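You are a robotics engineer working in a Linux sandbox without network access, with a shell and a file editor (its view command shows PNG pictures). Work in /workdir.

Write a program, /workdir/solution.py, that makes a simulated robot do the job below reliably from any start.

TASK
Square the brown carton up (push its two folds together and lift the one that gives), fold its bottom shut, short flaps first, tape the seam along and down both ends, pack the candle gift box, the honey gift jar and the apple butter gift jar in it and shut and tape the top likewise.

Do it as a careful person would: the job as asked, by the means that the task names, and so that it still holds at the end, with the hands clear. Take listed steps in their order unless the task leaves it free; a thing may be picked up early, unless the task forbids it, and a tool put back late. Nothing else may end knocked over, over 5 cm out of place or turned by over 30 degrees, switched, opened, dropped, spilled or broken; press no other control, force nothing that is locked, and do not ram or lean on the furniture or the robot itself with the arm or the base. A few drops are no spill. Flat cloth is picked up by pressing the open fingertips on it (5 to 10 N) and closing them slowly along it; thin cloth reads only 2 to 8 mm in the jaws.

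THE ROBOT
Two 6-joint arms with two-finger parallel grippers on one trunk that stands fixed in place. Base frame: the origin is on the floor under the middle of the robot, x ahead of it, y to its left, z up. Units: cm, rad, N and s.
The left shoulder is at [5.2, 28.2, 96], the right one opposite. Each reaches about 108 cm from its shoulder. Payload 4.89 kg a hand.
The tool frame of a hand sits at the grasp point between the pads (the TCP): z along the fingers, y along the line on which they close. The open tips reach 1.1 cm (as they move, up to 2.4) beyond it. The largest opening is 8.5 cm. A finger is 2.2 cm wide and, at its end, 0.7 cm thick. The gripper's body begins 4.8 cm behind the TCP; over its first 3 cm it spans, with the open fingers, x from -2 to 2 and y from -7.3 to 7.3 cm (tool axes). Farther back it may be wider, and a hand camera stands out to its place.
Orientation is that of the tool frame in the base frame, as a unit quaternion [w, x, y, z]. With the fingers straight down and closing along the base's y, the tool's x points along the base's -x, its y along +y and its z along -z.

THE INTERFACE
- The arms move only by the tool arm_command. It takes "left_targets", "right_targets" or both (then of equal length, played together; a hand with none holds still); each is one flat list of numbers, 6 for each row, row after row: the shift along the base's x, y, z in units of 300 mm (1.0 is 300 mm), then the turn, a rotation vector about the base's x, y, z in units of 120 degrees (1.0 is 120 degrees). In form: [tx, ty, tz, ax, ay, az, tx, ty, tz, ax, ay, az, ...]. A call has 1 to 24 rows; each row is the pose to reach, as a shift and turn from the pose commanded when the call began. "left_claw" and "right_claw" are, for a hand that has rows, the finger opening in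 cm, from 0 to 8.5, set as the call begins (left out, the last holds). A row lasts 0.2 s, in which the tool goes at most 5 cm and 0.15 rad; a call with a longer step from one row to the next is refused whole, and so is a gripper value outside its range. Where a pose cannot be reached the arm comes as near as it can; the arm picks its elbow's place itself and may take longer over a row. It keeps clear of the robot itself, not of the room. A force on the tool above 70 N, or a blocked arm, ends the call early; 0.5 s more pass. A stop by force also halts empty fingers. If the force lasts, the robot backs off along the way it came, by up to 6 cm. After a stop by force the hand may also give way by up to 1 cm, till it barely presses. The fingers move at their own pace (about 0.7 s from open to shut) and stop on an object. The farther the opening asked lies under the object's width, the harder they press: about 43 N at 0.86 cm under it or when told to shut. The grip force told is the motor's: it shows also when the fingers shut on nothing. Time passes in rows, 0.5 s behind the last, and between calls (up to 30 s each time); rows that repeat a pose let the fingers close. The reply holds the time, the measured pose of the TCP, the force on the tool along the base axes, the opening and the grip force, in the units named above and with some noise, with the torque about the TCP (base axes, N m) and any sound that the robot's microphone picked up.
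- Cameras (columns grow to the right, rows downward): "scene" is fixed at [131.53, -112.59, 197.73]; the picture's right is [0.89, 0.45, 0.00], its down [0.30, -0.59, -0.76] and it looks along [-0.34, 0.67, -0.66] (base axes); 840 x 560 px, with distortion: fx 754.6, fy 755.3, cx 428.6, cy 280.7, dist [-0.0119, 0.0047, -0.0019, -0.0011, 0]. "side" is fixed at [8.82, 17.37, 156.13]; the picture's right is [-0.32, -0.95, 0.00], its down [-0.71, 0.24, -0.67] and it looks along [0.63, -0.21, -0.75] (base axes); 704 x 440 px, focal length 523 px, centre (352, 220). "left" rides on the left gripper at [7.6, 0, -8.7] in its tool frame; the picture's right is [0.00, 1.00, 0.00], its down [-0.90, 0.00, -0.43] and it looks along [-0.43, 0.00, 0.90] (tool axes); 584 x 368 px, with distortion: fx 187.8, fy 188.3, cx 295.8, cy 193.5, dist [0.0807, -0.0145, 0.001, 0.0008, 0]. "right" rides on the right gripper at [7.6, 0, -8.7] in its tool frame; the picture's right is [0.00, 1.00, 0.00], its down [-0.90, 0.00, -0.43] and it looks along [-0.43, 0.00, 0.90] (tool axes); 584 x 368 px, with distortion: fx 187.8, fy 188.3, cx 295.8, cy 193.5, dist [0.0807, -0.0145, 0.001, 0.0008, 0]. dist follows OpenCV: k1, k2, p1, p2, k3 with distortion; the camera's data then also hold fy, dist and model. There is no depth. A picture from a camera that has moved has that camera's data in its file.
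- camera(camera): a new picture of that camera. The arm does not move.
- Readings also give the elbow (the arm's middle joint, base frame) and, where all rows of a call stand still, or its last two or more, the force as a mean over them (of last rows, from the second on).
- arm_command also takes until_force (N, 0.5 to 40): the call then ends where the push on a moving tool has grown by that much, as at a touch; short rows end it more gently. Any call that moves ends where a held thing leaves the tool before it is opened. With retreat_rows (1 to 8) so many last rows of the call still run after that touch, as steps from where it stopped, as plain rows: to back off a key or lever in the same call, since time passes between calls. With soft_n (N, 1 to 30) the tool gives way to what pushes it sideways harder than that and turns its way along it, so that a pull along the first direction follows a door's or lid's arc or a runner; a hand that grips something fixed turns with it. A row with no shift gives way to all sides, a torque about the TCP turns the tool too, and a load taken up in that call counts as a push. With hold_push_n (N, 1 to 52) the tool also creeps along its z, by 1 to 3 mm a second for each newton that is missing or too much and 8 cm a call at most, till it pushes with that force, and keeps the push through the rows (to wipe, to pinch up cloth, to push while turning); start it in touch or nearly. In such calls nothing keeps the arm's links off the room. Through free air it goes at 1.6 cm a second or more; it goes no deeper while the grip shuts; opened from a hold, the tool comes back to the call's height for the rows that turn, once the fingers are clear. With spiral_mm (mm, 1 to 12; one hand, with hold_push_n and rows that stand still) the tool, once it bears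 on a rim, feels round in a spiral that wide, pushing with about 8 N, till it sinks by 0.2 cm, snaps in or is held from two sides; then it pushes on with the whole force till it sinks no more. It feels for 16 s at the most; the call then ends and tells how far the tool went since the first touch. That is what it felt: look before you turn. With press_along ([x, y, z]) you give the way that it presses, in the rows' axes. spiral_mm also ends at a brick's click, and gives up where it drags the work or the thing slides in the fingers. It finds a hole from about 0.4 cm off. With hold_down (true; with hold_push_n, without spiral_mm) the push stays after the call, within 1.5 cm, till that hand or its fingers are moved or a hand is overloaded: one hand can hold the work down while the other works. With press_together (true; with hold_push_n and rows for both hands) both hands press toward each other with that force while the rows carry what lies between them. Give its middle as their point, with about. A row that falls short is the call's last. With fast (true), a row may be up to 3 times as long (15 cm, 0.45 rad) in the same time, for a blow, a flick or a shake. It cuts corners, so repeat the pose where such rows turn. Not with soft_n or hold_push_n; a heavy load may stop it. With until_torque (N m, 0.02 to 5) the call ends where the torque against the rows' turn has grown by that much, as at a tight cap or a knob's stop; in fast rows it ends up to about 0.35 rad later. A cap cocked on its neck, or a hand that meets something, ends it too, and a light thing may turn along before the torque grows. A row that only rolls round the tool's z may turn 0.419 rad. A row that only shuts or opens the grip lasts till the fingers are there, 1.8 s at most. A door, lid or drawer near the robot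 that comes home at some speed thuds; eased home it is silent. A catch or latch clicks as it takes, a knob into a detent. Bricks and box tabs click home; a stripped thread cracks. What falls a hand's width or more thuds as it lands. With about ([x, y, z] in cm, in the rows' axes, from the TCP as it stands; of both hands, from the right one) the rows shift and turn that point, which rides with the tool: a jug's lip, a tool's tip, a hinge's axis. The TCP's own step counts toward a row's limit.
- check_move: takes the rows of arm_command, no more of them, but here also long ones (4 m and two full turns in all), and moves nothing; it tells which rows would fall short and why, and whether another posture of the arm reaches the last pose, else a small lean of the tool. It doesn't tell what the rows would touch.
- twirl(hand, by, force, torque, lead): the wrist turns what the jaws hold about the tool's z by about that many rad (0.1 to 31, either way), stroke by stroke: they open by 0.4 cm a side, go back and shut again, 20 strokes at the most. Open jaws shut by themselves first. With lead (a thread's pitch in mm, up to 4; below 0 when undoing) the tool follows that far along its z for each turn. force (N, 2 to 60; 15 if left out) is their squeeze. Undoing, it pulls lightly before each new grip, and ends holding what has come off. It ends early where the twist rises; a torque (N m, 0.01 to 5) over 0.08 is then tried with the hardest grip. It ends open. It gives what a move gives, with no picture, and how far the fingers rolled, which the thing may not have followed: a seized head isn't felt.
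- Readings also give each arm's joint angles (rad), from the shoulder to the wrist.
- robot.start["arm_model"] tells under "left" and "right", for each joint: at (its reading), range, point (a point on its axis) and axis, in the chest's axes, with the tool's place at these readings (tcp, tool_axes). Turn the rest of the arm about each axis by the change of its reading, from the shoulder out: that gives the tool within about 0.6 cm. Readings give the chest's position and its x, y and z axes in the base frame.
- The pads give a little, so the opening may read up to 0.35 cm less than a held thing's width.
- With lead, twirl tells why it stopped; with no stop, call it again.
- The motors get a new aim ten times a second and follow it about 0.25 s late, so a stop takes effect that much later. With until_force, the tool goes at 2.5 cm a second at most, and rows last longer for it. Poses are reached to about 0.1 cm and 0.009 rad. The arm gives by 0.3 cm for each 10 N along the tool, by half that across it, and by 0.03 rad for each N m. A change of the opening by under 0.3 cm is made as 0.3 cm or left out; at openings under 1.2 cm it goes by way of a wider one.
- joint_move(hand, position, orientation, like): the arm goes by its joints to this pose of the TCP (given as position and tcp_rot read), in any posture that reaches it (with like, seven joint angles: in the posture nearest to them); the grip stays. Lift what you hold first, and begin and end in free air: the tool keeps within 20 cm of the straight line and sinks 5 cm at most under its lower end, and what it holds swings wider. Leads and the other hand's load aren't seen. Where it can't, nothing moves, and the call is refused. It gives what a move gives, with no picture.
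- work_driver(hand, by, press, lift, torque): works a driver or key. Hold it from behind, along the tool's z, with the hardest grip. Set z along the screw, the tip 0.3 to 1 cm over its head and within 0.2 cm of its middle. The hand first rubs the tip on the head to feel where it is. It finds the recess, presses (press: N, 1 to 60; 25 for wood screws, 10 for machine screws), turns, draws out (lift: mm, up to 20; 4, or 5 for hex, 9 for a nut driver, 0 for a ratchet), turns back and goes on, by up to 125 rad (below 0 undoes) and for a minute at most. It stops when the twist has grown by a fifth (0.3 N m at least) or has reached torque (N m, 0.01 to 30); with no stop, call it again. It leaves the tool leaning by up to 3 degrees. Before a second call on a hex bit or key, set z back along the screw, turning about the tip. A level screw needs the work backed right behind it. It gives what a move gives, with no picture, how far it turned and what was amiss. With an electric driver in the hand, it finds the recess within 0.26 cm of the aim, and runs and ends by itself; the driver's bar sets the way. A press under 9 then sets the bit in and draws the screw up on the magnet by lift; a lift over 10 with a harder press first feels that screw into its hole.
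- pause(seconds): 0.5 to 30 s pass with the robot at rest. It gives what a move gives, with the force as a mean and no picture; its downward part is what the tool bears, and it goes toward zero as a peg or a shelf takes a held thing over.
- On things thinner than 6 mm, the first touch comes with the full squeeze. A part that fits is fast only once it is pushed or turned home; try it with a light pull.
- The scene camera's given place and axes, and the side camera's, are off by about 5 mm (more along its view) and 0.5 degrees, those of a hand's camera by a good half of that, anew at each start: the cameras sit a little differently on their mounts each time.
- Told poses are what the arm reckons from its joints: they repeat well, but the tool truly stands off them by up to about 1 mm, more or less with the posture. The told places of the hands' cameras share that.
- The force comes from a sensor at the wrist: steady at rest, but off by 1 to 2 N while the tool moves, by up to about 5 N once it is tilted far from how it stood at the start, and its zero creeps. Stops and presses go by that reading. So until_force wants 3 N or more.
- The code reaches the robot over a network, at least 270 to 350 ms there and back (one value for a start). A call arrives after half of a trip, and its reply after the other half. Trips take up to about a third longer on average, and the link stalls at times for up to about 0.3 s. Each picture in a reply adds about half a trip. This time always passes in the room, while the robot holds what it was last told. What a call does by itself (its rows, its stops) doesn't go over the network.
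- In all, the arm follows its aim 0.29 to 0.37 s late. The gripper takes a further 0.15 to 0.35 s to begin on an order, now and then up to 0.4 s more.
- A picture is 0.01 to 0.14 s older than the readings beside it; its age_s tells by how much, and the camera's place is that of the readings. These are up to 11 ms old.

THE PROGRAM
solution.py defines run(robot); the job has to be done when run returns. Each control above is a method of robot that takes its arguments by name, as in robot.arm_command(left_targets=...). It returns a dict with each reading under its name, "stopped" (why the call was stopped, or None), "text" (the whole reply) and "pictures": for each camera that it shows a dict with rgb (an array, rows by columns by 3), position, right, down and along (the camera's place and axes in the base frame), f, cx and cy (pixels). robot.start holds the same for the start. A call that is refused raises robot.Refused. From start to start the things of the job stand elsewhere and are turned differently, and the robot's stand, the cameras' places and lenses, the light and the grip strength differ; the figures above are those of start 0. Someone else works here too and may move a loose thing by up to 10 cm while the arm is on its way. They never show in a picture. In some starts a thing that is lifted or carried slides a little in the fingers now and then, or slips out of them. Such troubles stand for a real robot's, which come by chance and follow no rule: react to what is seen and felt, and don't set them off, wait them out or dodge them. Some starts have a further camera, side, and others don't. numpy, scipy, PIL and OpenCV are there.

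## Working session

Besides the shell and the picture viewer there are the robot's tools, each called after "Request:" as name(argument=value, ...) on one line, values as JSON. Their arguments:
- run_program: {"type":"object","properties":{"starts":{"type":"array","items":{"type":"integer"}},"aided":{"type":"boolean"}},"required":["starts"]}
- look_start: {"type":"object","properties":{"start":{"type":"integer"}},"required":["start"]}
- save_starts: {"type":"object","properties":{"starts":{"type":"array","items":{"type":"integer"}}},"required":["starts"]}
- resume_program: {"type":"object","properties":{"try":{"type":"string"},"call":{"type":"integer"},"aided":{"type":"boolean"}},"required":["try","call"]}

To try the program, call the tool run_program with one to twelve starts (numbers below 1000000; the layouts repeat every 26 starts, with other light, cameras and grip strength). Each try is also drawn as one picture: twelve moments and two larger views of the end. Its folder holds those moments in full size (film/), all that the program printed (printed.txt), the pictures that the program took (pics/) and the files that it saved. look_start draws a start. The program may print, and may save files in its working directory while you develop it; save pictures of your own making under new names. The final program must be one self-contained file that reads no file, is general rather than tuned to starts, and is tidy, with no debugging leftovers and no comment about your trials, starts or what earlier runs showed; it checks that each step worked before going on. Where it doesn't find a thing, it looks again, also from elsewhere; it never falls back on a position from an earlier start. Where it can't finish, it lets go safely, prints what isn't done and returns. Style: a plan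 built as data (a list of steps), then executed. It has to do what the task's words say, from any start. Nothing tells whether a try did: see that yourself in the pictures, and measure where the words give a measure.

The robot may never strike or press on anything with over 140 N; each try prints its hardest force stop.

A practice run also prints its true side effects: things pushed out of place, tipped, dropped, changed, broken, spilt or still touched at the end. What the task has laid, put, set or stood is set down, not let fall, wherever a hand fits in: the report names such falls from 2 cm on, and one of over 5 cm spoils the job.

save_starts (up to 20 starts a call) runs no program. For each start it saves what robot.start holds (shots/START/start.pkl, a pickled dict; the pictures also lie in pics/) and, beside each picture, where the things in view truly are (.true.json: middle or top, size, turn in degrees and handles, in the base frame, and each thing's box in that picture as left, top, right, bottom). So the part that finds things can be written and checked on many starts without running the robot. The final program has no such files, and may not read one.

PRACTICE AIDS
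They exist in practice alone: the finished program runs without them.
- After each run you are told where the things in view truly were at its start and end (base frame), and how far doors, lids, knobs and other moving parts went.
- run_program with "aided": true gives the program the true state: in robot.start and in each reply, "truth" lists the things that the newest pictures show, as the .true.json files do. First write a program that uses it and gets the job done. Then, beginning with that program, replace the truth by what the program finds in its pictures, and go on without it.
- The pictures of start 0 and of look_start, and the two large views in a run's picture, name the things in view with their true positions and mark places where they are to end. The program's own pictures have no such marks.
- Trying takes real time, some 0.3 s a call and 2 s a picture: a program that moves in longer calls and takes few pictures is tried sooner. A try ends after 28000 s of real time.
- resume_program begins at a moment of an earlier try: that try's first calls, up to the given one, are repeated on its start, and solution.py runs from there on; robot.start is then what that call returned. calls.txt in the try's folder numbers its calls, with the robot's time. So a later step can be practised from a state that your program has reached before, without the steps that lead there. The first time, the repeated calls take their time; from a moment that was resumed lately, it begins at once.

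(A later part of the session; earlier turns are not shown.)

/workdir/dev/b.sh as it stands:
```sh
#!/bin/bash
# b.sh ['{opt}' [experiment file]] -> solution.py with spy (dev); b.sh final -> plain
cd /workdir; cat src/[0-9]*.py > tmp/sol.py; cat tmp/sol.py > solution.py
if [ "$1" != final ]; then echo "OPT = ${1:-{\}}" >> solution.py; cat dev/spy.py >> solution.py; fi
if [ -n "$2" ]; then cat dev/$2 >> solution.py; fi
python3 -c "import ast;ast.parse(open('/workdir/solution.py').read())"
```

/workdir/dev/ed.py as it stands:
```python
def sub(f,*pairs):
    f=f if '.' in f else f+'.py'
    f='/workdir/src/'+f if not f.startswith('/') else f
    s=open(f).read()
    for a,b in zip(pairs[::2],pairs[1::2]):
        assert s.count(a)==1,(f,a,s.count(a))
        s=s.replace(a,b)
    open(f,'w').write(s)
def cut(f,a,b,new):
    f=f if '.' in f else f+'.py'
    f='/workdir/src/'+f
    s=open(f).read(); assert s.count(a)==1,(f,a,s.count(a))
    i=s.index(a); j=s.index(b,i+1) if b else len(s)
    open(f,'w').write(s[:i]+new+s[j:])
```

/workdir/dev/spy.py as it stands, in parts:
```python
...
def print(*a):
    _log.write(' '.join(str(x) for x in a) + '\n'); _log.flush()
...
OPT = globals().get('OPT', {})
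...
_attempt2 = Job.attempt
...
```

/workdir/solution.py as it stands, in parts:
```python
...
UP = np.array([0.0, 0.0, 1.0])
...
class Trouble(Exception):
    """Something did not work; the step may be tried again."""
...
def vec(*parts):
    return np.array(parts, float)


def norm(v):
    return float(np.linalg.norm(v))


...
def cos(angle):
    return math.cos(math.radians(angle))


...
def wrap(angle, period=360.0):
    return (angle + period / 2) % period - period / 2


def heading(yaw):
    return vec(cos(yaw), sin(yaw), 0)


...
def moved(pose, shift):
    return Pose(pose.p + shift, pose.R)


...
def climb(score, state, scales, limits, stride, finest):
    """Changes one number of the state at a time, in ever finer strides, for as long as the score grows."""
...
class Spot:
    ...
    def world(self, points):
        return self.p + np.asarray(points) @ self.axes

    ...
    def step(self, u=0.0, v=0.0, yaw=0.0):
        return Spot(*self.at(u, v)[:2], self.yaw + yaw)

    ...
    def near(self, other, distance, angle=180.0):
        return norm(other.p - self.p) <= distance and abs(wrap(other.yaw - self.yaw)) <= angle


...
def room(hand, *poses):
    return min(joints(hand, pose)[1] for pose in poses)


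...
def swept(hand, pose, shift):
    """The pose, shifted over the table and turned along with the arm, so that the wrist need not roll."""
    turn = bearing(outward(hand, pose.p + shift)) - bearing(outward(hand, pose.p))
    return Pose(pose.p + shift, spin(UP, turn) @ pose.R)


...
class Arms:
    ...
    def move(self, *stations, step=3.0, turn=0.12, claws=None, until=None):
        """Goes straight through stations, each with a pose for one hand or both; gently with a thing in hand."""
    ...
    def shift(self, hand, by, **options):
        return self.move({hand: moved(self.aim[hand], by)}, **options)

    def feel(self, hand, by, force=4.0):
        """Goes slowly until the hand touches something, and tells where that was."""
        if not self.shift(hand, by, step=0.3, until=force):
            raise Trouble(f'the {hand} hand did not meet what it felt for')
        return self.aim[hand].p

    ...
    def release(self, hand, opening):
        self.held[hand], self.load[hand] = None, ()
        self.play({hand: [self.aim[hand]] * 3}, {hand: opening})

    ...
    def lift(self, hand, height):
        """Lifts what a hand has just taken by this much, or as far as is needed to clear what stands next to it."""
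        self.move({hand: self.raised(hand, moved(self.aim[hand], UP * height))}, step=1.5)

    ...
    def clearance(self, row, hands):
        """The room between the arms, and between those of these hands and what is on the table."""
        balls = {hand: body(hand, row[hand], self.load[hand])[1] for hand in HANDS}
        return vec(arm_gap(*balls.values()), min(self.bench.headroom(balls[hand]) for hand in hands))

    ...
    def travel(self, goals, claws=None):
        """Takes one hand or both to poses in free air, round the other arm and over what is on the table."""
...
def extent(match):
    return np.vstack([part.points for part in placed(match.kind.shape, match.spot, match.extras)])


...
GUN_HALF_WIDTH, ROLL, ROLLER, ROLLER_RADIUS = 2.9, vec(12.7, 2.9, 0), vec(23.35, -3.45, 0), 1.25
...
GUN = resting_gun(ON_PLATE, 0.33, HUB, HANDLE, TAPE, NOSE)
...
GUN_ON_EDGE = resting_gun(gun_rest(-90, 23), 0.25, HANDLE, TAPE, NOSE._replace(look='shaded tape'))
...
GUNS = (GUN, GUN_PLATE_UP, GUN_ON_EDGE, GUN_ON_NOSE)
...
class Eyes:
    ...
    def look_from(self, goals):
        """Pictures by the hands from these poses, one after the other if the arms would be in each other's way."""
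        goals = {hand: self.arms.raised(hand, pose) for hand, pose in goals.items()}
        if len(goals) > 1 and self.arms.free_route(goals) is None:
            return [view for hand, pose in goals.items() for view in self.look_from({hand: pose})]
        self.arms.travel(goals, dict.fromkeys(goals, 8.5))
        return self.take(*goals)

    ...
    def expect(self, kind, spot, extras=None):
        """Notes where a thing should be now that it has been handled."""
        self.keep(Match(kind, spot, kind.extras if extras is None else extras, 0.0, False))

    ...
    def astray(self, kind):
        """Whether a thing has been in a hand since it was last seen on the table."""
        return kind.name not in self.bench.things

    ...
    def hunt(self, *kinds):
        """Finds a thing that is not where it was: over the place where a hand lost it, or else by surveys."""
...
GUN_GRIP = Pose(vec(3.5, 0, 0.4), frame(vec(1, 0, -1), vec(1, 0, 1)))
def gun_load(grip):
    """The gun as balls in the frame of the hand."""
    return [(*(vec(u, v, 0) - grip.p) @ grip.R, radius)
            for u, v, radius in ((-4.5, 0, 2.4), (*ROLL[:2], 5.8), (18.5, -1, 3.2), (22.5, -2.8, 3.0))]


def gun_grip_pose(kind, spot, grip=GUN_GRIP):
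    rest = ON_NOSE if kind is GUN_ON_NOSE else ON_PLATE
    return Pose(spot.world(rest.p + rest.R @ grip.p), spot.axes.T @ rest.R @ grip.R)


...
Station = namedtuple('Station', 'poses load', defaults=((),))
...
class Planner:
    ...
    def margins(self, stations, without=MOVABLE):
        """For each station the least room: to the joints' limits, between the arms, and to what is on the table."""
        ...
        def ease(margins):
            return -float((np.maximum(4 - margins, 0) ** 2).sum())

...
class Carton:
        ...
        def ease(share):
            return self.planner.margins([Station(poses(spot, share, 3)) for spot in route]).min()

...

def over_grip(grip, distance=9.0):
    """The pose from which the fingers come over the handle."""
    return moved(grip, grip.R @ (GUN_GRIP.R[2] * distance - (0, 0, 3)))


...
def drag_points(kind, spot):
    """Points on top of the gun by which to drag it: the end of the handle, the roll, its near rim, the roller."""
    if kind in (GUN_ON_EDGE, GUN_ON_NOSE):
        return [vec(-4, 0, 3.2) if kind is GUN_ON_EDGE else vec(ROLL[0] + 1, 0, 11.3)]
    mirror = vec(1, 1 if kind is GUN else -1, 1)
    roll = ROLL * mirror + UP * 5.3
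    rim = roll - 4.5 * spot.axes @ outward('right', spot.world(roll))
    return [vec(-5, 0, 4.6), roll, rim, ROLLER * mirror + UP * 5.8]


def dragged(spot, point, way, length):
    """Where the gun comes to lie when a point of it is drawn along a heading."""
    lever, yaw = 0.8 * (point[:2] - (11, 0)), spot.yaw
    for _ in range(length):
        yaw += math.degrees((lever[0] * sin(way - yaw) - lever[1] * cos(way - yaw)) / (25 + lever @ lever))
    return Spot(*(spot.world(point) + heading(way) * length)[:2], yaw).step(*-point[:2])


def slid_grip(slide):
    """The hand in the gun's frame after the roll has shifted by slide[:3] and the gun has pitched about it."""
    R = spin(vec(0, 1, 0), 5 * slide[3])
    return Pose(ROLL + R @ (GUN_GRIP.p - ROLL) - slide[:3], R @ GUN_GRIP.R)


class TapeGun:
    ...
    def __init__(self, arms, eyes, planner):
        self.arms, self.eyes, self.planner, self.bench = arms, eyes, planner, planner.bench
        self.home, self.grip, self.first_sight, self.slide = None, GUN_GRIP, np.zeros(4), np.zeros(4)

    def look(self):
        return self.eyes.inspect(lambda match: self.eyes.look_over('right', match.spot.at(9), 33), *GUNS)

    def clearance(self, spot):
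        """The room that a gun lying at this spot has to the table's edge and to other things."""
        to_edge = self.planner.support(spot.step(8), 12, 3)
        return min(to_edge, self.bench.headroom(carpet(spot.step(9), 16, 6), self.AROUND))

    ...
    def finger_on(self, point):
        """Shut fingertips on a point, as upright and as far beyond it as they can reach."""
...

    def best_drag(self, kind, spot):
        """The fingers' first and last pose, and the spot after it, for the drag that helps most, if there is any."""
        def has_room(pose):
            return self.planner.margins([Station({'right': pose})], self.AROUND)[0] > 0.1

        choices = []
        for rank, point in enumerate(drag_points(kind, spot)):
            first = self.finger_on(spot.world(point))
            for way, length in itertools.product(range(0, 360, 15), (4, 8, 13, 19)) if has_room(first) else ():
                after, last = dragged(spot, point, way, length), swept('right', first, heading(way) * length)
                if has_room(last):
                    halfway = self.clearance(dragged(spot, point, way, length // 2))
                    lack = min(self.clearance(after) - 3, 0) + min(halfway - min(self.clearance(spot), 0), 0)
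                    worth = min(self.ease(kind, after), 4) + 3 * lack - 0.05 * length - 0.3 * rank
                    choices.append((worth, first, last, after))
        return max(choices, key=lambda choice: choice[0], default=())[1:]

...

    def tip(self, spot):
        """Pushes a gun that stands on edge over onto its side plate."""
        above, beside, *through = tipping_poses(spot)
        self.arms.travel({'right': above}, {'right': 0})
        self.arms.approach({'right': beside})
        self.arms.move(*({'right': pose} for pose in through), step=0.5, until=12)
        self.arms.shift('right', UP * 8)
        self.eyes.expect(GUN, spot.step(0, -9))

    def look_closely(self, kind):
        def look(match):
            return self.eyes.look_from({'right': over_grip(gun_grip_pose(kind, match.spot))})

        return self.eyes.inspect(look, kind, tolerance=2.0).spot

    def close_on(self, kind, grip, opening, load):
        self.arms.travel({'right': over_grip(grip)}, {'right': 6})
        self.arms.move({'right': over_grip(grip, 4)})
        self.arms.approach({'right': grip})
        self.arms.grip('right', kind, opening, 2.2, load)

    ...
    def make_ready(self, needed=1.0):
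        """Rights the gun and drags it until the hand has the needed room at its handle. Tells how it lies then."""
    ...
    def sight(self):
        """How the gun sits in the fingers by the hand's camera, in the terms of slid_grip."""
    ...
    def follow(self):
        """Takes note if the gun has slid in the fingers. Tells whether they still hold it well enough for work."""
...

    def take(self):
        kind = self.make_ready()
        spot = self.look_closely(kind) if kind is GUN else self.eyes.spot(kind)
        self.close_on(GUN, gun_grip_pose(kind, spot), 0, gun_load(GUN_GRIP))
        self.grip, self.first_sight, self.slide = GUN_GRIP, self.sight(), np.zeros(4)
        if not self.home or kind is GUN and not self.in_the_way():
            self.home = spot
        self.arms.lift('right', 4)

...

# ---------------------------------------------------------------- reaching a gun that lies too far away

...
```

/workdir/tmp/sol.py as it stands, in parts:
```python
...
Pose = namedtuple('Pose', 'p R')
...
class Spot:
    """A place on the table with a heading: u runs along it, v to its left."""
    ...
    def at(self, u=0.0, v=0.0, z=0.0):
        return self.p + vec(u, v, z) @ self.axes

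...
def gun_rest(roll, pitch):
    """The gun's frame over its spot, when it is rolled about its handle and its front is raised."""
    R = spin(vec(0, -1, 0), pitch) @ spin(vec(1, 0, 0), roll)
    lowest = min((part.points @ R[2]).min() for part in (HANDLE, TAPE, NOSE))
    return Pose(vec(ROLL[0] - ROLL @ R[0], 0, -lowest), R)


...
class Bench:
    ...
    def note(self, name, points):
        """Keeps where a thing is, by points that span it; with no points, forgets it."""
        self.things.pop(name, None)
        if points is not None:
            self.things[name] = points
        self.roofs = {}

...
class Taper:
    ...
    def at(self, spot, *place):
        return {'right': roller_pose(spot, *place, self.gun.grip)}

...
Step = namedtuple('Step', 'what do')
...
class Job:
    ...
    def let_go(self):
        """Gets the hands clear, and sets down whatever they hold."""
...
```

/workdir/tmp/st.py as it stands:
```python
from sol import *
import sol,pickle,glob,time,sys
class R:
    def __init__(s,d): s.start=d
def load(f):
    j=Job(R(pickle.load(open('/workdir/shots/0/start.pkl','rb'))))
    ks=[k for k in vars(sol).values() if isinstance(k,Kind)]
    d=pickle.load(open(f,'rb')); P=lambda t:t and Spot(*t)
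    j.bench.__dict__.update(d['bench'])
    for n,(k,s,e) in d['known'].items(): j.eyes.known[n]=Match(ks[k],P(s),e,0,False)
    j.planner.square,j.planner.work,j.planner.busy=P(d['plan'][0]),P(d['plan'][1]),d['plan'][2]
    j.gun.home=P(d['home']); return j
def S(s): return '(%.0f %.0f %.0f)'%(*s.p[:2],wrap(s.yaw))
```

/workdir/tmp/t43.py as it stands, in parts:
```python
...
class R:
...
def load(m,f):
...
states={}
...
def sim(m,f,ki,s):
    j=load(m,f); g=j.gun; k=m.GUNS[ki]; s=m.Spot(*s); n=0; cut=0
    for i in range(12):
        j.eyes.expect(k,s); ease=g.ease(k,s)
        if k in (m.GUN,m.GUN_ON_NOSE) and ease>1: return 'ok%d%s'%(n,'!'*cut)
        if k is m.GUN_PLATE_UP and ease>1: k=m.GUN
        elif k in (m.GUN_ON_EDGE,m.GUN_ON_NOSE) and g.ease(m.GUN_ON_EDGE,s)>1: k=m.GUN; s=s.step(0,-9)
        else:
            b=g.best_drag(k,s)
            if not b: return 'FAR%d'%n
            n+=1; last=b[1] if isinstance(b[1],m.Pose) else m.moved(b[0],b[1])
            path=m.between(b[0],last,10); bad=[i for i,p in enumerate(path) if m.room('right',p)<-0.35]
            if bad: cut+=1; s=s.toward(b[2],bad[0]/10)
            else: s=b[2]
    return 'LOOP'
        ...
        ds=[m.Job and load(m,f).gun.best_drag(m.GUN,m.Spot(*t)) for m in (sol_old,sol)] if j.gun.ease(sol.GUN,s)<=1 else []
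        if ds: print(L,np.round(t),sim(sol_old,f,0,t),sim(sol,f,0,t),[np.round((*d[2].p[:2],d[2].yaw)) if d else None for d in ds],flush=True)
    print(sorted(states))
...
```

```bash
cd /workdir/dev; python3 - <<'E'
from ed import *
sub('8b_gun',
'''        return [vec(-4, 0, 3.2) if kind is GUN_ON_EDGE else vec(ROLL[0] + 1, 0, 11.3)]
''','''        return [vec(-4, 0, 3.2)] * (kind is GUN_ON_EDGE) + [vec(ROLL[0] + 1, 0, 11.3)]
''',
'''def dragged(spot, point, way, length):
''','''def drag_ways(kind, spot, point):
    """The headings in which a point can be drawn. A gun on edge goes backward only by its roll, and that way alone."""
    if kind is not GUN_ON_EDGE:
        return range(0, 360, 15)
    return [spot.yaw + turn for turn in (range(-105, 106, 15) if point[0] < 0 else (165, 180, 195))]


def dragged(spot, point, way, length):
''',
'''np.zeros(4), np.zeros(4)

    def look(self):''','''np.zeros(4), np.zeros(4)
        self.drags = []

    def look(self):''')
cut('8b_gun','    def best_drag(','    def tip(self','''    def in_vain(self, spot, rank, way):
        """Whether much the same drag has been tried and has left the gun where it is."""
        return any(spot.near(old.start, 1.0, 4) and rank == old.rank and cos(way - old.way) > 0.7 for old in self.drags)

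    def best_drag(self, kind, spot):
        """The drag that helps most, if there is any."""
        def has_room(pose):
            return self.planner.margins([Station({'right': pose})], self.AROUND)[0] > 0.1

        choices = []
        for rank, point in enumerate(drag_points(kind, spot)):
            first = self.finger_on(spot.world(point))
            ways = [way for way in drag_ways(kind, spot, point) if not self.in_vain(spot, rank, way)]
            for way, length in itertools.product(ways, (4, 8, 13, 19)) if has_room(first) else ():
                after, last = dragged(spot, point, way, length), swept('right', first, heading(way) * length)
                if has_room(last):
                    halfway = self.clearance(dragged(spot, point, way, length // 2))
                    lack = min(self.clearance(after) - 3, 0) + min(halfway - min(self.clearance(spot), 0), 0)
                    worth = min(self.ease(kind, after), 4) + 3 * lack - 0.05 * length - 0.3 * rank
                    choices.append(Drag(worth, spot, rank, way, first, last, after))
        return max(choices, key=lambda choice: choice.worth, default=None)

    def drag(self, kind, spot):
        arms, drag = self.arms, self.best_drag(kind, spot)
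        if not drag:
            raise Trouble('the tape gun is out of reach')
        arms.travel({'right': moved(drag.first, UP * 4 - drag.first.R[:, 2] * 4)}, {'right': 0})
        arms.move({'right': moved(drag.first, UP * 2)}, step=1.5)
        early = arms.feel('right', -UP * 4, force=6)[2] - drag.first.p[2]
        if early > -1.5:
            self.drags.append(drag)
            arms.shift('right', -UP * 0.4)
            arms.move({'right': moved(drag.last, UP * (early - 0.4))}, step=0.6)
            self.eyes.expect(kind, drag.after)
        arms.shift('right', UP * 3 - drag.first.R[:, 2], step=1.5)
        arms.lift('right', 3)

''')
sub('8b_gun',
'''def over_grip(grip, distance=9.0):''','''# A drag: the gun's spot before, which of its points is drawn which way, the fingers' first and last pose, the spot after.
Drag = namedtuple('Drag', 'worth start rank way first last after')


def over_grip(grip, distance=9.0):''')
cut('8b_gun','    def take(self):\n        kind','# ---------------------------------------------------------------- reaching','''    def fallen(self):
        return GUN.name in self.arms.lost

    def take(self):
        kind = self.make_ready()
        spot = self.look_closely(kind) if kind is GUN else self.eyes.spot(kind)
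        if not self.home or kind is GUN and not self.fallen() and not self.in_the_way():
            self.home = spot
        self.close_on(GUN, gun_grip_pose(kind, spot), 0, gun_load(GUN_GRIP))
        self.grip, self.first_sight, self.slide = GUN_GRIP, self.sight(), np.zeros(4)
        self.arms.lift('right', 4)

    def resting_place(self):
        """Its home, or the nearest free spot to that where the hand can lay it down as it holds it now."""
        def worth(change):
            spot = self.home.step(*change)
            grip = gun_grip_pose(GUN, spot, self.grip)
            lack = min(room('right', grip, moved(grip, UP * 5)) - 0.3, 0) + min(self.clearance(spot) + 2, 0)
            return lack - 0.01 * norm(change * (1, 1, 0.3))

        return self.home.step(*climb(worth, vec(0, 0, 0), (1, 1, 3), [(-30, 30)] * 3, 8, 1))

    def put_back(self):
        arms = self.arms
        if arms.held['right'] is GUN:
            spot = self.resting_place()
            arms.travel({'right': moved(gun_grip_pose(GUN, spot, self.grip), UP * 5)})
            self.follow()
            grip = gun_grip_pose(GUN, spot, self.grip)
            arms.move({'right': moved(grip, UP * 2.5)}, step=1.0)
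            arms.feel('right', -UP * 4.5, force=3.5)
            arms.release('right', 6)
            arms.shift('right', UP * 6 - grip.R[:, 2] * 4)
            self.eyes.expect(GUN, spot)

    def in_the_way(self):
        return np.linalg.norm((extent(self.eyes.known[GUN.name]) - self.planner.work.p)[:, :2], axis=1).min() < 27

    def clear_away(self):
        """Finds the gun if it has slipped from the hand, and takes it away if it lies near the carton."""
        self.put_back()
        if self.eyes.astray(GUN):
            self.eyes.hunt(*GUNS)
        if self.home and self.in_the_way():
            self.take()
            self.put_back()

    def tidy(self):
        """Lays the gun on its plate at its home again if it has fallen."""
        self.clear_away()
        if self.make_ready(-math.inf) is not GUN or self.fallen() and not self.eyes.spot(GUN).near(self.home, 4, 25):
            self.take()
            self.put_back()


''')
sub('5_eyes',"self.arms.travel(goals, dict.fromkeys(goals, 8.5))","self.arms.travel(goals, {hand: 8.5 for hand in goals if not self.arms.held[hand]})")
sub('2_arms','''"""Lifts what a hand has just taken by this much, or as far as is needed to clear what stands next to it."""''','''"""Lifts a hand and what it holds by this much, or as far as is needed to clear what stands next to it."""''')
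E
cd ..; dev/b.sh final; awk 'length>120{print FILENAME": "FNR": "length}' solution.py; grep -n "def extent" -A4 solution.py; sed -i 's/n+=1; last=b\[1\] if isinstance(b\[1\],m.Pose) else m.moved(b\[0\],b\[1\])/b=b[-3:]; n+=1; last=b[1] if isinstance(b[1],m.Pose) else m.moved(b[0],b[1])/; s/np.round((\*d\[2\].p\[:2\],d\[2\].yaw))/np.round((*d[-1].p[:2],d[-1].yaw))/' tmp/t43.py
cat > tmp/t44.py <<'E'
from t43 import *
m=sol
for L,f in sorted(states.items()):
    j=load(m,f); g=j.gun; s=j.eyes.spot(m.GUN); k=m.GUN
    for i in range(5):
        if g.ease(k,s)>1: break
        b=g.best_drag(k,s)
        if not b: break
        s=b.after; j.eyes.expect(k,s)
    g.home=s; out=[]
    for sl in ((0,0,0,0),(4,0,0,0),(0,0,0,2),(0,0,0,-2),(-2,0,0,0),(4,0,0,5),(4,0,0,-5)):
        g.grip=m.slid_grip(m.vec(*sl)); r=g.resting_place(); gp=m.gun_grip_pose(m.GUN,r,g.grip)
        out.append('%.0f/%.0f%s'%(m.norm(r.p-s.p),m.wrap(r.yaw-s.yaw),'' if m.room('right',gp,m.moved(gp,m.UP*5))>0 else '!!'))
    print(L,np.round((*s.p[:2],s.yaw)),'clear %.1f ease %.1f'%(g.clearance(s),g.ease(k,s)),out,flush=True)
E
cd tmp; time python3 t44.py
```

```text
solution.py: 1710: 122
599:def extent(match):
600-    return np.vstack([part.points for part in placed(match.kind.shape, match.spot, match.extras)])
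601-
602-
603-def agreement(view, parts):
0 [102. -42.  54.] clear 7.0 ease 3.8 ['0/0', '0/0', '0/0', '0/0', '0/0', '0/0', '0/0']
1 [102. -52.  38.] clear 5.0 ease 3.9 ['0/0', '0/0', '0/0', '0/0', '0/0', '0/0', '0/0']
2 [103. -50.   8.] clear 7.0 ease 5.3 ['0/0', '0/0', '0/0', '0/0', '0/0', '0/0', '0/0']
3 [103. -47.  17.] clear 8.4 ease 5.8 ['0/0', '0/0', '0/0', '0/0', '0/0', '0/0', '0/0']
4 [ 36. -89.   6.] clear 2.5 ease 2.5 ['0/0', '0/0', '0/0', '0/0', '0/0', '0/0', '0/0']
5 [102. -35.  18.] clear 6.4 ease 5.7 ['0/0', '0/0', '0/0', '0/0', '0/0', '0/0', '0/0']
6 [104. -31.  18.] clear 6.5 ease 4.7 ['0/0', '0/0', '0/0', '0/0', '0/0', '0/0', '0/0']
7 [103. -38. -17.] clear 5.6 ease 1.7 ['0/0', '0/0', '0/0', '0/0', '0/0', '0/0', '4/0']
8 [102. -49.  54.] clear 7.8 ease 2.1 ['0/0', '0/0', '0/0', '0/0', '0/0', '3/0', '0/0']
9 [101. -41.  12.] clear 6.4 ease 4.9 ['0/0', '0/0', '0/0', '0/0', '0/0', '0/0', '0/0']
10 [104. -38.  13.] clear 16.2 ease 4.4 ['0/0', '0/0', '0/0', '0/0', '0/0', '0/0', '0/0']
11 [ 99. -38.  42.] clear 12.6 ease 8.1 ['0/0', '0/0', '0/0', '0/0', '0/0', '0/0', '0/0']
12 [103. -51.  49.] clear 12.0 ease 1.7 ['0/0', '0/0', '1/0', '0/0', '0/0', '4/0', '0/0']
13 [ 40. -97.  21.] clear 6.5 ease 16.6 ['0/0', '0/0', '0/0', '0/0', '0/0', '0/0', '0/0']
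14 [100. -34.  43.] clear 4.5 ease 7.2 ['0/0', '0/0', '0/0', '0/0', '0/0', '0/0', '0/0']
15 [103. -44.  45.] clear 6.4 ease 3.8 ['0/0', '0/0', '0/0', '0/0', '0/0', '0/0', '0/0']
16 [ 97. -37.  59.] clear 2.5 ease 8.2 ['0/0', '0/0', '0/0', '0/0', '0/0', '0/0', '0/0']
17 [104. -34.  19.] clear 14.0 ease 4.2 ['0/0', '0/0', '0/0', '0/0', '0/0', '0/0', '0/0']
18 [102. -38.  40.] clear 14.8 ease 5.1 ['0/0', '0/0', '0/0', '0/0', '0/0', '0/0', '0/0']
19 [ 99. -34.  15.] clear 9.8 ease 4.5 ['0/0', '0/0', '0/0', '0/0', '0/0', '0/0', '0/0']
20 [101. -54.  40.] clear 9.2 ease 4.5 ['0/0', '0/0', '0/0', '0/0', '0/0', '0/0', '0/0']
21 [103. -38.  31.] clear 14.8 ease 5.2 ['0/0', '0/0', '0/0', '0/0', '0/0', '0/0', '0/0']
22 [102. -49.  54.] clear 7.0 ease 2.3 ['0/0', '0/0', '0/0', '0/0', '0/0', '3/0', '0/0']
23 [ 96. -42.  52.] clear 9.2 ease 9.3 ['0/0', '0/0', '0/0', '0/0', '0/0', '0/0', '0/0']
24 [105. -34.  15.] clear 8.4 ease 4.1 ['0/0', '0/0', '0/0', '0/0', '0/0', '0/-3', '0/0']
25 [122. -41.  79.] clear 18.2 ease -21.8 ['22/0', '22/0', '23/0', '22/0', '22/0', '24/0', '23/0']
real	0m9.358s
user	0m7.264s
sys	0m0.999s
```

```bash
cd /workdir/dev; python3 - <<'E'
from ed import *
sub('8b_gun',"# A drag: the gun's spot before, which of its points is drawn which way, the fingers' first and last pose, the spot after.","# A drag: where the gun lies, which of its points is drawn which way, the fingers' poses, and where it lies after.")
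E
cd ..; grep -E "^(35[0-9]|36[0-9]) " runs/096*/forces.txt | cut -c1-150; dev/b.sh "{'resume':('096_start135',366),'state':186,'dropped':True}"
```

```text
350 891 lay_strip.down_near_end l [-6.4  7.2 20.8] F[-1  0 23] w0.0 g22 r [-28.7  -0.5  30. ] F[ 2 -1 -2] w2.2 g30 
351 892 tape.lay_strip l [-6.4  7.1 23.8] F[0 0 0] w0.0 g22 r [-28.6  -0.5  30. ] F[ 2  0 -2] w2.2 g30 
352 894 tape.lay_strip l [-6.3 19.  29.9] F[0 0 1] w0.0 g22 r [-28.6  -0.5  30. ] F[ 2 -1 -3] w2.2 g30 
353 900 tape.lay_strip l [-6.3 19.  29.9] F[-1  0  1] w0.0 g22 r [-4.7 -0.7 42.9] F[ 2 -1 -3] w2.2 g30 
354 906 tape.lay_strip l [-6.3 19.  29.9] F[0 0 1] w0.0 g22 r [26.7 -1.2 36.4] F[ 2 -1 -3] w2.2 g29 
355 909 tape.lay_strip l [-6.3 19.  29.9] F[-1  0  1] w0.0 g22 r [26.7 -1.2 26. ] F[ 2  0 -3] w2.2 g30 
356 910 let_go.back_off l [-6.3 19.1 31.8] F[-1  0  1] w0.0 g21 r [26.7 -1.2 26. ] F[ 2 -1 -3] w2.2 g30 
357 916 look_from.travel l [-20.1  -0.1  25.3] F[-2 -1  3] w8.5 g0 r [26.7 -1.2 26. ] F[ 2 -1 -3] w2.2 g30 
359 921 look_from.travel l [-16.6  21.8  37.3] F[0 0 2] w8.5 g0 r [26.7 -1.2 26. ] F[ 2 -1 -3] w2.2 g30 
361 925 look_from.travel l [-41.7  21.8  37.3] F[0 1 1] w8.5 g0 r [26.6 -1.2 26. ] F[ 1 -1 -3] w2.2 g30 
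363 933 look_from.travel l [-41.7  21.8  37.3] F[0 0 1] w8.5 g0 r [ 31.9 -10.2  31.5] F[1 0 1] w8.5 g0 
364 934 let_go.back_off l [-41.7  21.8  37.3] F[0 1 1] w8.5 g0 r [ 31.9 -10.2  31.9] F[ 0 -1  1] w8.5 g0 
365 936 look_from.travel l [-41.7  21.8  37.3] F[0 1 1] w8.5 g0 r [ 31.8 -11.6  32.3] F[0 0 1] w8.5 g0 
367 939 look_from.travel l [-41.7  21.8  37.3] F[0 0 2] w8.5 g0 r [40.  -4.9 24.5] F[-1  0  1] w8.5 g0 
369 944 look_from.travel l [-41.7  21.8  37.3] F[0 0 1] w8.5 g0 r [22.8 -4.6 32.3] F[0 0 0] w8.5 g0 
```

Request:
resume_program(try="096_start135", call=366)

```text
start 135: the program ran to its end; ended at 2048 s after 424 calls; force stops 0; side effects: none; picture: runs/098_start135/film.png
truly, at the start (base frame, cm): brown carton middle [74.1, -10.1, 74.2], turned -44.0 degrees; candle gift box middle [66.8, 16.4, 75.6], turned -161.0 degrees; brown carton inside top [70.6, -13.6, 81.8], turned -44.0 degrees; honey gift jar middle [70.0, 31.6, 77.0], turned 102.0 degrees; apple butter gift jar middle [50.4, 12.0, 77.0], turned -52.0 degrees; brown carton left bottom flap middle [65.3, -14.1, 74.8], turned to 0.0 degrees (shut 90.0, open 0.0); brown carton front bottom flap middle [67.5, -16.8, 74.2], turned to 0.0 degrees (shut 90.0, open 0.0); brown carton left wall middle [71.6, -7.6, 74.8], turned to 2.0 degrees (shut 90.0, open 0.0); brown carton back bottom flap middle [78.2, -27.3, 75.1], turned to 0.0 degrees (shut 90.0, open 0.0); brown carton right bottom flap middle [81.0, -29.5, 74.4], turned to -0.0 degrees (shut 90.0, open 0.0); brown carton back wall middle [84.8, -20.6, 75.1], turned to 178.0 degrees (shut 90.0, open 0.0); brown carton left top flap middle [77.8, -1.2, 74.8], turned to 0.0 degrees (shut 90.0, open 0.0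); brown carton front top flap middle [80.6, -3.4, 74.2], turned to 0.0 degrees (shut 90.0, open 0.0); brown carton right wall middle [87.3, -23.0, 74.4], turned to 2.0 degrees (shut 90.0, open 0.0)
truly, at the end (base frame, cm): brown carton middle [73.0, -0.3, 79.7], turned -50.0 degrees; candle gift box middle [70.7, -9.3, 76.3], turned -139.0 degrees; honey gift jar middle [69.2, -2.4, 77.4], turned 143.0 degrees; apple butter gift jar middle [63.8, -7.2, 77.4], turned -170.0 degrees; brown carton back top flap middle [64.4, -7.9, 85.3], turned to 90.2 degrees (shut 90.0, open 0.0); brown carton right top flap middle [72.0, -11.0, 84.9], turned to 90.0 degrees (shut 90.0, open 0.0); brown carton back wall middle [61.5, -10.4, 79.7], turned to 91.0 degrees (shut 90.0, open 0.0); brown carton right wall middle [74.5, -13.9, 79.7], turned to 89.0 degrees (shut 90.0, open 0.0)
truly, parts that move: brown carton left bottom flap turns from 90 (shut) to 0 (open) degrees: 0 at the start, 0 to 92.7 on the way, 89.7 at the end; brown carton front bottom flap turns from 90 (shut) to 0 (open) degrees: 0 at the start, 0 to 90.5 on the way, 90 at the end; brown carton left wall turns from 90 (shut) to 0 (open) degrees: 2 at the start, 2 to 89.1 on the way, 89 at the end; brown carton back bottom flap turns from 90 (shut) to 0 (open) degrees: 0 at the start, 0 to 90.5 on the way, 90 at the end; brown carton right bottom flap turns from 90 (shut) to 0 (open) degrees: -0 at the start, -0 to 94.6 on the way, 89.7 at the end; brown carton back wall turns from 90 (shut) to 0 (open) degrees: 178 at the start, 90.9 to 178 on the way, 91 at the end; brown carton left top flap turns from 90 (shut) to 0 (open) degrees: 0 at the start, 0 to 153.6 on the way, 93.4 at the end; brown carton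 front top flap turns from 90 (shut) to 0 (open) degrees: 0 at the start, -79.3 to 90.3 on the way, 90.3 at the end
```

```bash
cd /workdir; cut -c1-140 runs/098*/log.txt | grep -v -E "see .*(botup|lying|upright|candle|honey|apple)" | head -80
```

```text
== tape the bottom call 366 t 936
   see 374 gun 101.8 -20.1 138  s250.76 
   seek 374 tape gun True
   see 378 gun 101.8 -20.0 138  s231.45 
   do 379 drag
   see 392 gun 93.1 -20.7 85  s255.17 
   see 395 gun 93.1 -21.1 85  s125.26 
   see 425 gun 107.8 -34.6 30  s310.02 
   do 426 drag
   see 439 gun 104.8 -34.1 18  s303.77 
   see 441 gun 104.3 -34.5 18  s124.17 
== lay the carton on its side call 528 t 1334
== stand it on its bottom call 541 t 1367
== spread the long top flaps call 554 t 1400
== pack the candle gift box call 562 t 1425
   !! 577 set_down.travel ['SLIP z 15 34']
pack the candle gift box: the candle gift box has slipped from the left hand
   in carton 583 None None None
   seek 588 candle gift box True
   seek 594 candle gift box True
   in carton 616 [0.6 0.2 0. ] 1 False
== pack the honey gift jar call 616 t 1554
   in carton 641 [-0.1  0.2  0. ] 0 False
== pack the apple butter gift jar call 641 t 1624
   in carton 666 [ 0.2 -0.3  0. ] 0 False
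== fold the short top flaps call 666 t 1694
== fold the long top flaps call 676 t 1741
== tape the top call 688 t 1799
   see 695 gun 104.8 -34.2 17  s304.19 
   see 697 gun 104.4 -34.6 17  s124.18 
   hold 710 [-0.1  0.2  0.1] pitch -2.1 True
   hold 727 [-0.   0.2  0.1] pitch -2.1 True
   hold 730 [-0.   0.2  0.1] pitch -2.1 True
   hold 776 [-0.3  0.  -0.2] pitch -4.4 True
== leave the tape gun in order call 784 t 2029
   see 788 gun 105.0 -34.4 17  s303.83 
== take the hands away call 788 t 2039
The carton is packed and taped.
```

```bash
cd /workdir; head -22 runs/098*/log.txt | cut -c1-140; ls runs/098*/pics | grep png | sort -n | head -34 | tr '\n' ' '
```

```text
== tape the bottom call 366 t 936
   see 368 botup 62.7 -1.0 -39 [90, 90, 36, 90] s417.25  [-999, -999, -999, -999]
   see 370 botup 62.7 -1.1 -39 [90, 90, 20, 90] s446.83  [-999, -999, -999, -999]
   see 374 gun 101.8 -20.1 138  s250.76 
   seek 374 tape gun True
   see 378 gun 101.8 -20.0 138  s231.45 
   do 379 drag
   see 392 gun 93.1 -20.7 85  s255.17 
   see 395 gun 93.1 -21.1 85  s125.26 
   see 412 botup 62.4 -1.0 -39 [90, 73, 20, 36] s852.98  [-999, -999, -999, -999]
   see 421 botup 67.4 -4.7 -45 [90, 89, 20, 26] s899.32  [-999, -999, -999, -999]
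   see 425 gun 107.8 -34.6 30  s310.02 
   do 426 drag
   see 439 gun 104.8 -34.1 18  s303.77 
   see 441 gun 104.3 -34.5 18  s124.17 
   see 449 botup 67.7 -4.8 -44 [75, 73, 36, 28] s433.11  [-999, -999, -999, -999]
   see 528 botup 67.3 -4.7 -45 [63, 73, 90, 90] s825.74  [-999, -999, -999, -999]
== lay the carton on its side call 528 t 1334
   see 531 botup 67.5 -4.6 -45 [76, 68, 90, 86] s848.64  [-999, -999, -999, -999]
   see 541 lying 67.3 -5.1 -46  s580.84 
== stand it on its bottom call 541 t 1367
   see 544 lying 67.1 -5.0 -46  s596.00 
418_right.png 420_left.png 422_left.png 424_right.png 426_right.png 428_right.png 430_right.png 443_right.png 445_right.png 448_right.png 453_right.png 457_right.png 465_left.png 466_right.png 474_left.png 475_right.png 477_right.png 479_right.png 492_right.png 494_right.png 496_right.png 501_right.png 504_left.png 510_right.png 526_right.png 529_right.png 578_right.png 585_left.png 586_right.png 588_left.png 589_right.png 599_left.png 600_right.png 602_left.png 
```

View /workdir/runs/098_start135/film.png

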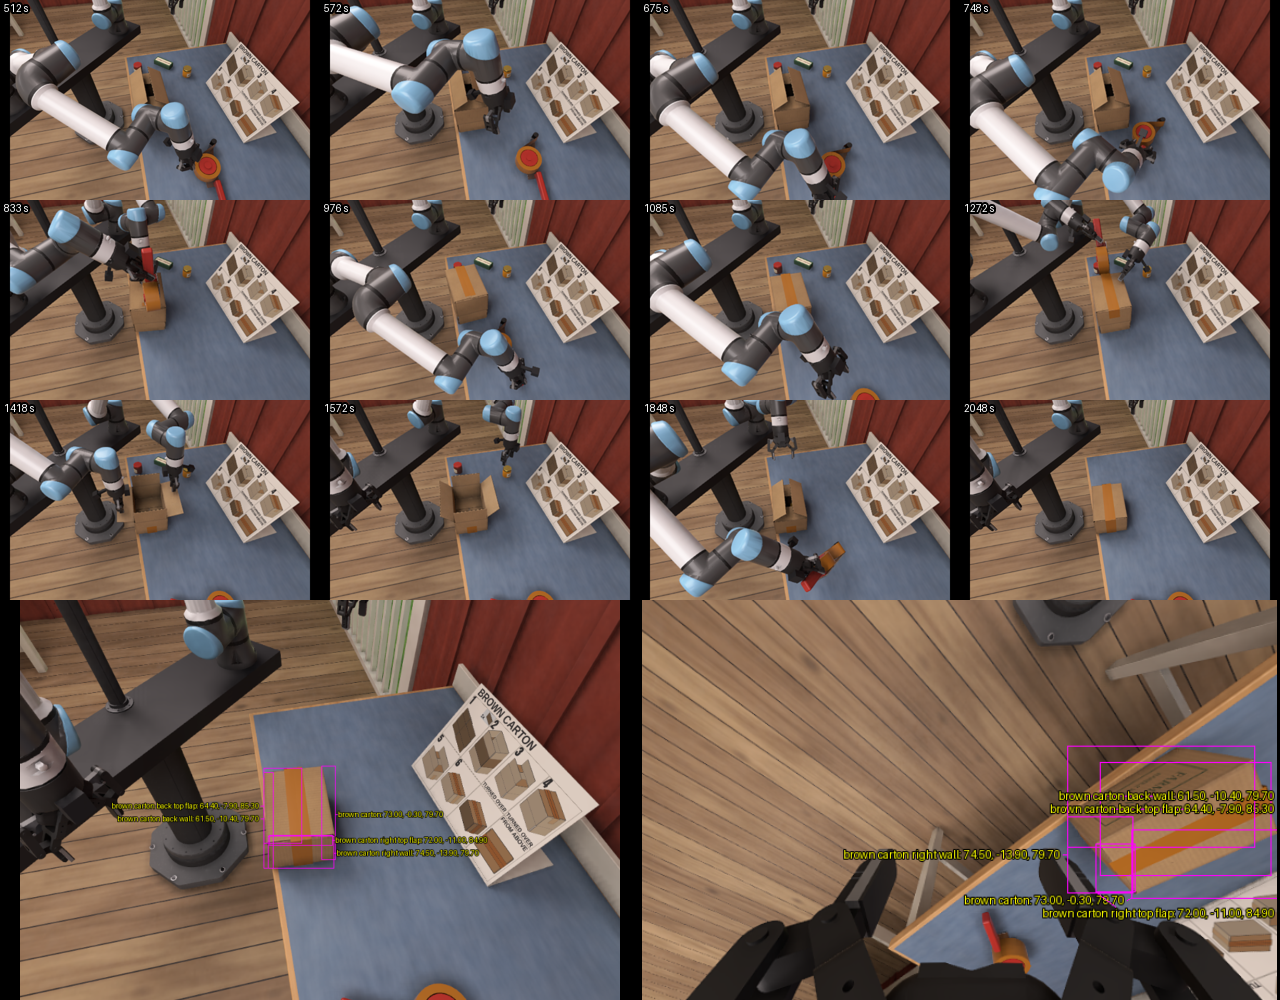

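```bash
cd /workdir; ls dev; for f in dev/x_*edge* dev/x_*tip* dev/x_*drop*; do [ -f $f ] && { echo "## $f"; cat $f; }; done | head -80
```

```text
b.sh
col.py
crop.py
d1.py
dbg.py
e1.py
e10.py
e11.py
e12.py
e13.py
e14.py
e15.py
e16.py
e17.py
e18.py
e19.py
e2.py
e20.py
e21.py
e22.py
e23.py
e24.py
e3.py
e4.py
e5.py
e6.py
e7.py
e8.py
e9.py
ed.py
f.sh
fl.py
geo.py
gun.py
gunlist.py
kin.py
lg.sh
lib.sh
mk.sh
ortho_all.py
p.sh
rig.py
s.sh
sheet.py
spy.py
st.py
t.py
tab.py
x1.py
x2.py
x3.py
x4.py
x5.py
x6.py
x_lean.py
x_reseat.py
```

```bash
cd /workdir; for f in dev/x3.py dev/x4.py dev/x5.py dev/x6.py dev/x_lean.py; do echo "## $f"; cut -c1-160 $f | head -24; done; grep "^==" runs/098*/log.txt | head -12; ls runs/098*/*.pkl | tr '\n' ' '
```

```text
## dev/x3.py

def drop_in(job, hand, action, share):
    arms, mv = job.arms, Arms.move
    def move(s, *st, **k):
        if s.held[hand] and hand in st[0]:
            Arms.move = mv
            last = s.aim[hand]; rows = []
            for q in st:
                rows += between(last, q[hand], rows_needed(last, q[hand], 1.5, 0.06)); last = q[hand]
            n = max(1, int(len(rows) * share))
            s.play({hand: rows[:n]})
            kind = s.held[hand]; s.held[hand] = None
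            s.play({hand: (rows[n:] + [rows[-1]] * 4)[:4]}, {hand: 6})
            print('   DROP', CLOCK[1], job.planner.work.local(s.aim[hand].p).round(0))
            s.lose(hand, kind)
            raise Slipped('dropped')
        return mv(s, *st, **k)
    Arms.move = move
    action()

def lay_over(job, hand, kind, x, y, yaw):
    arms = job.arms
    pose = Pose(vec(x, y, TABLE + 5.8), camera_over(leaning(heading(yaw), 52)))
    arms.travel({hand: moved(pose, UP * 3)}); arms.move({hand: pose})
## dev/x4.py

def experiment(job):
    arms, gun, taper, kind = job.arms, job.gun, job.taper, OPT.get('kind', BOTTOM_UP)
    for how, u, v, yaw in OPT['lays'] + [(None, 0, 0, 0)]:
        for tries in range(3):
            try:
                if job.eyes.astray(GUN): taper.look_by_left(kind); job.eyes.hunt(*GUNS)
                gun.take()
                print('-- taken', CLOCK[1], 't %.0f' % CLOCK[0], 'next', how, u, v, yaw)
                if how is None: gun.put_back(); return
                spot = job.planner.work.step(u, v, yaw).step(-ROLL[0])
                pose = gun_grip_pose(GUN_ON_NOSE, spot, gun.grip)
                try: arms.travel({'right': moved(pose, UP * 4)})
                except Slipped: raise
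                except Trouble as t: print('cannot lay', t); gun.put_back(); break
                arms.move({'right': moved(pose, -UP * 1)}, step=0.5, until=3)
                arms.release('right', 6)
                arms.move({'right': over_grip(arms.aim['right'])})
                if how == 'plate':
                    job.eyes.expect(GUN_ON_NOSE, spot)
                    gun.tip(spot.step(2 * ROLL[0], 0, 180))
                job.bench.note(GUN.name, None)
                arms.lost[GUN.name] = 'right', spot.at(12)
                print('   LAID', CLOCK[1])
## dev/x5.py
# forces leaning picks while the way is cleared, then an upright pick; stops there
_access = Gifts.access
def access(s, hand, kind, spot):
    r = _access(s, hand, kind, spot)
    if r[1] and r[0] > -2: print('   lean', CLOCK[1], hand, kind.name[:6], '%.1f %d' % r)
    return r
Gifts.access = access
if OPT.get('force'):
    def trial(j, kind, leans):
        global LEANS
        LEANS = leans; j.gifts.recover(kind); j.gifts.set_aside(kind)
    def plan(j):
        return [Step('find', j.eyes.take_stock), Step('choose', j.planner.choose), Step('clear', j.gifts.clear_the_way)] + [Step('%s %s' % (k.name, l), partial(
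    Job.plan = plan
## dev/x6.py
def _setup(j):
    d='/workdir/runs/078_start82/pics/'; b=j.bench
    def view(n,cam):
        f=d+'%03d_%s'%(n,cam); k=json.load(open(f+'.json')); k['rgb']=cv2.imread(f+'.png')[...,::-1]
        return View(k,b,1.0 if cam in HANDS else .3)
    views=[view(n,c) for n,c in ((1,'left'),(2,'right'),(3,'scene'),(4,'side'))]
    b.find_top(views); b.find_obstacles()
    views+=[view(n,c) for n,c in ((7,'left'),(8,'right'),(10,'left'),(11,'right'),(13,'scene'),(14,'side'))]
    b.find_top(views)
    for k in (FLAT,GUN,*GOODS): j.eyes.seek(views,k)
    b.find_obstacles(); j.eyes.expect(FLAT, printed_end(views, j.eyes.spot(FLAT))); j.planner.choose()
    j.eyes.fixed=['scene','side']
    for k in (CANDLES,HONEY): b.note(k.name,None)
    j.eyes.expect(APPLE_BUTTER,Spot(76,-28)); j.eyes.expect(UPRIGHT,j.planner.work,(0,0,-44,-44))
_pick=Gifts.pick
def pick(s,hand,kind):
    _pick(s,hand,kind); print('   picked',hand,'lean',s.lean,s.arms.aim[hand].p.round(1))
Gifts.pick=pick
Job.plan=lambda j:[Step('setup',partial(_setup,j)),Step('pack',partial(j.gifts.pack,APPLE_BUTTER)),Step('away',partial(j.arms.travel,{h:aside(h) for h in HANDS}
## dev/x_lean.py

def experiment(job):
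    job.bench.note(CANDLES.name, None); job.arms.lose('left', CANDLES)
    plan = job.plan(); names = [s.what for s in plan]
    for step in plan[names.index('pack the candle gift box'):names.index('pack the apple butter gift jar')]:
        if not _attempt2(job, step): return
== tape the bottom call 366 t 936
== lay the carton on its side call 528 t 1334
== stand it on its bottom call 541 t 1367
== spread the long top flaps call 554 t 1400
== pack the candle gift box call 562 t 1425
== pack the honey gift jar call 616 t 1554
== pack the apple butter gift jar call 641 t 1624
== fold the short top flaps call 666 t 1694
== fold the long top flaps call 676 t 1741
== tape the top call 688 t 1799
== leave the tape gun in order call 784 t 2029
== take the hands away call 788 t 2039
runs/098_start135/state_366.pkl runs/098_start135/state_528.pkl runs/098_start135/state_541.pkl runs/098_start135/state_554.pkl runs/098_start135/state_562.pkl runs/098_start135/state_616.pkl runs/098_start135/state_641.pkl runs/098_start135/state_666.pkl runs/098_start135/state_676.pkl runs/098_start135/state_688.pkl runs/098_start135/state_784.pkl runs/098_start135/state_788.pkl 
```

```bash
cd /workdir; cat > dev/x_edge.py <<'E'

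def experiment(job):
    arms, gun = job.arms, job.gun
    for x, y, yaw in OPT['lays']:
        try:
            gun.take()
            spot, rest = Spot(x, y, yaw), gun_rest(-90, -8)
            pose = Pose(spot.world(rest.p + rest.R @ gun.grip.p), spot.axes.T @ rest.R @ gun.grip.R)
            print('-- lay', CLOCK[1], x, y, yaw, 'room %.1f' % room('right', pose, moved(pose, UP * 4)))
            arms.travel({'right': moved(pose, UP * 4)})
            arms.move({'right': moved(pose, -UP * 0.5)}, step=0.5, until=3)
            arms.release('right', 7)
            arms.shift('right', -arms.aim['right'].R[:, 2] * 7)
            arms.shift('right', UP * 15)
            job.bench.note(GUN.name, None); arms.lost[GUN.name] = 'right', spot.at(8)
            print('   LAID', CLOCK[1])
        except Trouble as t:
            print('cannot', t); job.let_go(); continue
        _attempt2(job, Step('tidy', gun.tidy))
E
dev/b.sh final; cd tmp; python3 - <<'E'
from st import *
j=load('../runs/098_start135/state_528.pkl')
for t in ((96,-29.5,142),(96,-28,135),(100,-22,165),(97,-31,120),(98,-26,150)):
    s=Spot(*t); rest=gun_rest(-90,-8); g=GUN_GRIP
    pose=Pose(s.world(rest.p+rest.R@g.p), s.axes.T@rest.R@g.R)
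    j.bench.note(GUN.name,None)
    d=j.gun.best_drag(GUN_ON_EDGE,s)
    print(t,round(room('right',pose,moved(pose,UP*4)),1),'clear %.1f ease %.1f'%(j.gun.clearance(s),j.gun.ease(GUN_ON_EDGE,s)), d and (d.rank, round(wrap(d.way-s.yaw)), S(d.after), round(j.gun.ease(GUN_ON_EDGE,d.after),1)))
E
```

```text
(96, -29.5, 142) -4.6 clear 0.5 ease 3.5 (1, -180, '(99 -32 142)', np.float64(4.7))
(96, -28, 135) -0.5 clear -21.1 ease -18.1 (1, -165, '(101 -34 124)', np.float64(3.8))
(100, -22, 165) -17.9 clear -21.1 ease -18.1 (0, 90, '(99 -32 118)', np.float64(4.2))
(97, -31, 120) -1.3 clear 0.5 ease 3.7 (0, -105, '(100 -31 135)', np.float64(4.3))
(98, -26, 150) -9.9 clear -21.1 ease -18.1 (1, 165, '(113 -31 -172)', np.float64(5.0))
```

```bash
cd /workdir/tmp; python3 - <<'E'
from st import *
j=load('../runs/098_start135/state_528.pkl'); j.bench.note(GUN.name,None)
rest=gun_rest(-90,-8); g=GUN_GRIP; n=0
rng=np.random.default_rng(1)
for i in range(6000):
    t=(rng.uniform(80,115),rng.uniform(-45,0),rng.uniform(-180,180)); s=Spot(*t)
    pose=Pose(s.world(rest.p+rest.R@g.p), s.axes.T@rest.R@g.R)
    if room('right',pose,moved(pose,UP*4),moved(pose,-pose.R[:,2]*7))<1 or j.gun.clearance(s)<0.5: continue
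    if j.planner.margins([Station({'right':p}) for p in (pose,moved(pose,-pose.R[:,2]*7))],(GUN.name,)).min()<0: continue
    e=j.gun.ease(GUN_ON_EDGE,s)
    if e>-1: continue
    d=j.gun.best_drag(GUN_ON_EDGE,s); n+=1
    print(np.round(t),'clear %.1f ease %.1f'%(j.gun.clearance(s),e), d and (d.rank, round(wrap(d.way-s.yaw)), S(d.after), round(float(j.gun.ease(GUN_ON_EDGE,d.after)),1)))
    if n>24: break
E
```

```text
[103. -32.  76.] clear 8.4 ease -1.5 (1, -165, '(102 -36 71)', 2.4)
[ 87. -26.  79.] clear 2.5 ease -8.1 (0, -105, '(96 -32 121)', 2.6)
[ 93. -22.  99.] clear 2.5 ease -8.2 (1, 165, '(99 -36 137)', 2.7)
[ 88. -23.  91.] clear 0.5 ease -12.9 (0, 75, '(86 -22 75)', -5.5)
[ 92. -22. 103.] clear 0.5 ease -12.9 (0, 90, '(86 -23 72)', -5.5)
[ 94. -24. 102.] clear 2.5 ease -7.3 (1, 165, '(99 -35 124)', 4.0)
[ 90. -28.  81.] clear 2.8 ease -1.6 (0, -105, '(99 -34 122)', 2.7)
[106. -44.  53.] clear 2.8 ease -3.1 (0, 60, '(99 -31 -18)', 0.4)
[ 90. -19. 100.] clear 0.5 ease -12.9 (0, 75, '(80 -19 49)', -4.7)
[104. -39.  58.] clear 5.6 ease -1.1 (0, 90, '(98 -36 26)', 2.4)
[ 97. -30.  67.] clear 7.0 ease -2.3 (0, -105, '(101 -34 95)', 2.9)
[ 93. -28. 101.] clear 0.5 ease -1.6 (0, -105, '(99 -29 129)', 3.2)
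[105. -41.  58.] clear 5.0 ease -1.9 (0, 60, '(97 -28 -13)', 2.0)
[100. -27.  86.] clear 10.5 ease -3.5 (1, -180, '(100 -35 86)', 2.9)
[ 89. -18.  98.] clear 0.5 ease -12.9 (0, 90, '(80 -21 51)', -4.7)
[ 93. -22.  86.] clear 6.5 ease -7.3 (1, -180, '(92 -30 86)', 0.4)
[ 90. -26.  86.] clear 2.5 ease -8.2 (0, -90, '(99 -28 134)', 3.7)
[ 92. -27. 103.] clear 0.5 ease -1.6 (1, 165, '(96 -38 124)', 2.8)
[ 92. -19.  90.] clear 4.5 ease -7.3 (1, 165, '(96 -34 129)', 3.0)
[ 93. -22.  84.] clear 6.5 ease -8.4 (1, 165, '(93 -30 95)', 0.4)
[ 91. -17.  98.] clear 0.5 ease -7.3 (1, -165, '(91 -29 76)', 0.4)
[ 94. -26. 102.] clear 2.5 ease -1.6 (1, 165, '(98 -37 123)', 4.8)
[ 91. -27.  84.] clear 4.2 ease -1.6 (0, -105, '(100 -33 126)', 4.5)
[ 99. -28.  79.] clear 9.2 ease -2.3 (1, 165, '(98 -35 90)', 3.7)
[107. -44.  63.] clear 3.6 ease -3.0 (0, 60, '(98 -32 -9)', 1.6)
```

```bash
cd /workdir; dev/b.sh "{'resume':('098_start135',528),'state':528,'lays':[(94,-24,102),(93,-22,86),(90,-26,86),(100,-27,86),(92,-22,103)]}" x_edge.py
```

```text
(no output)
```

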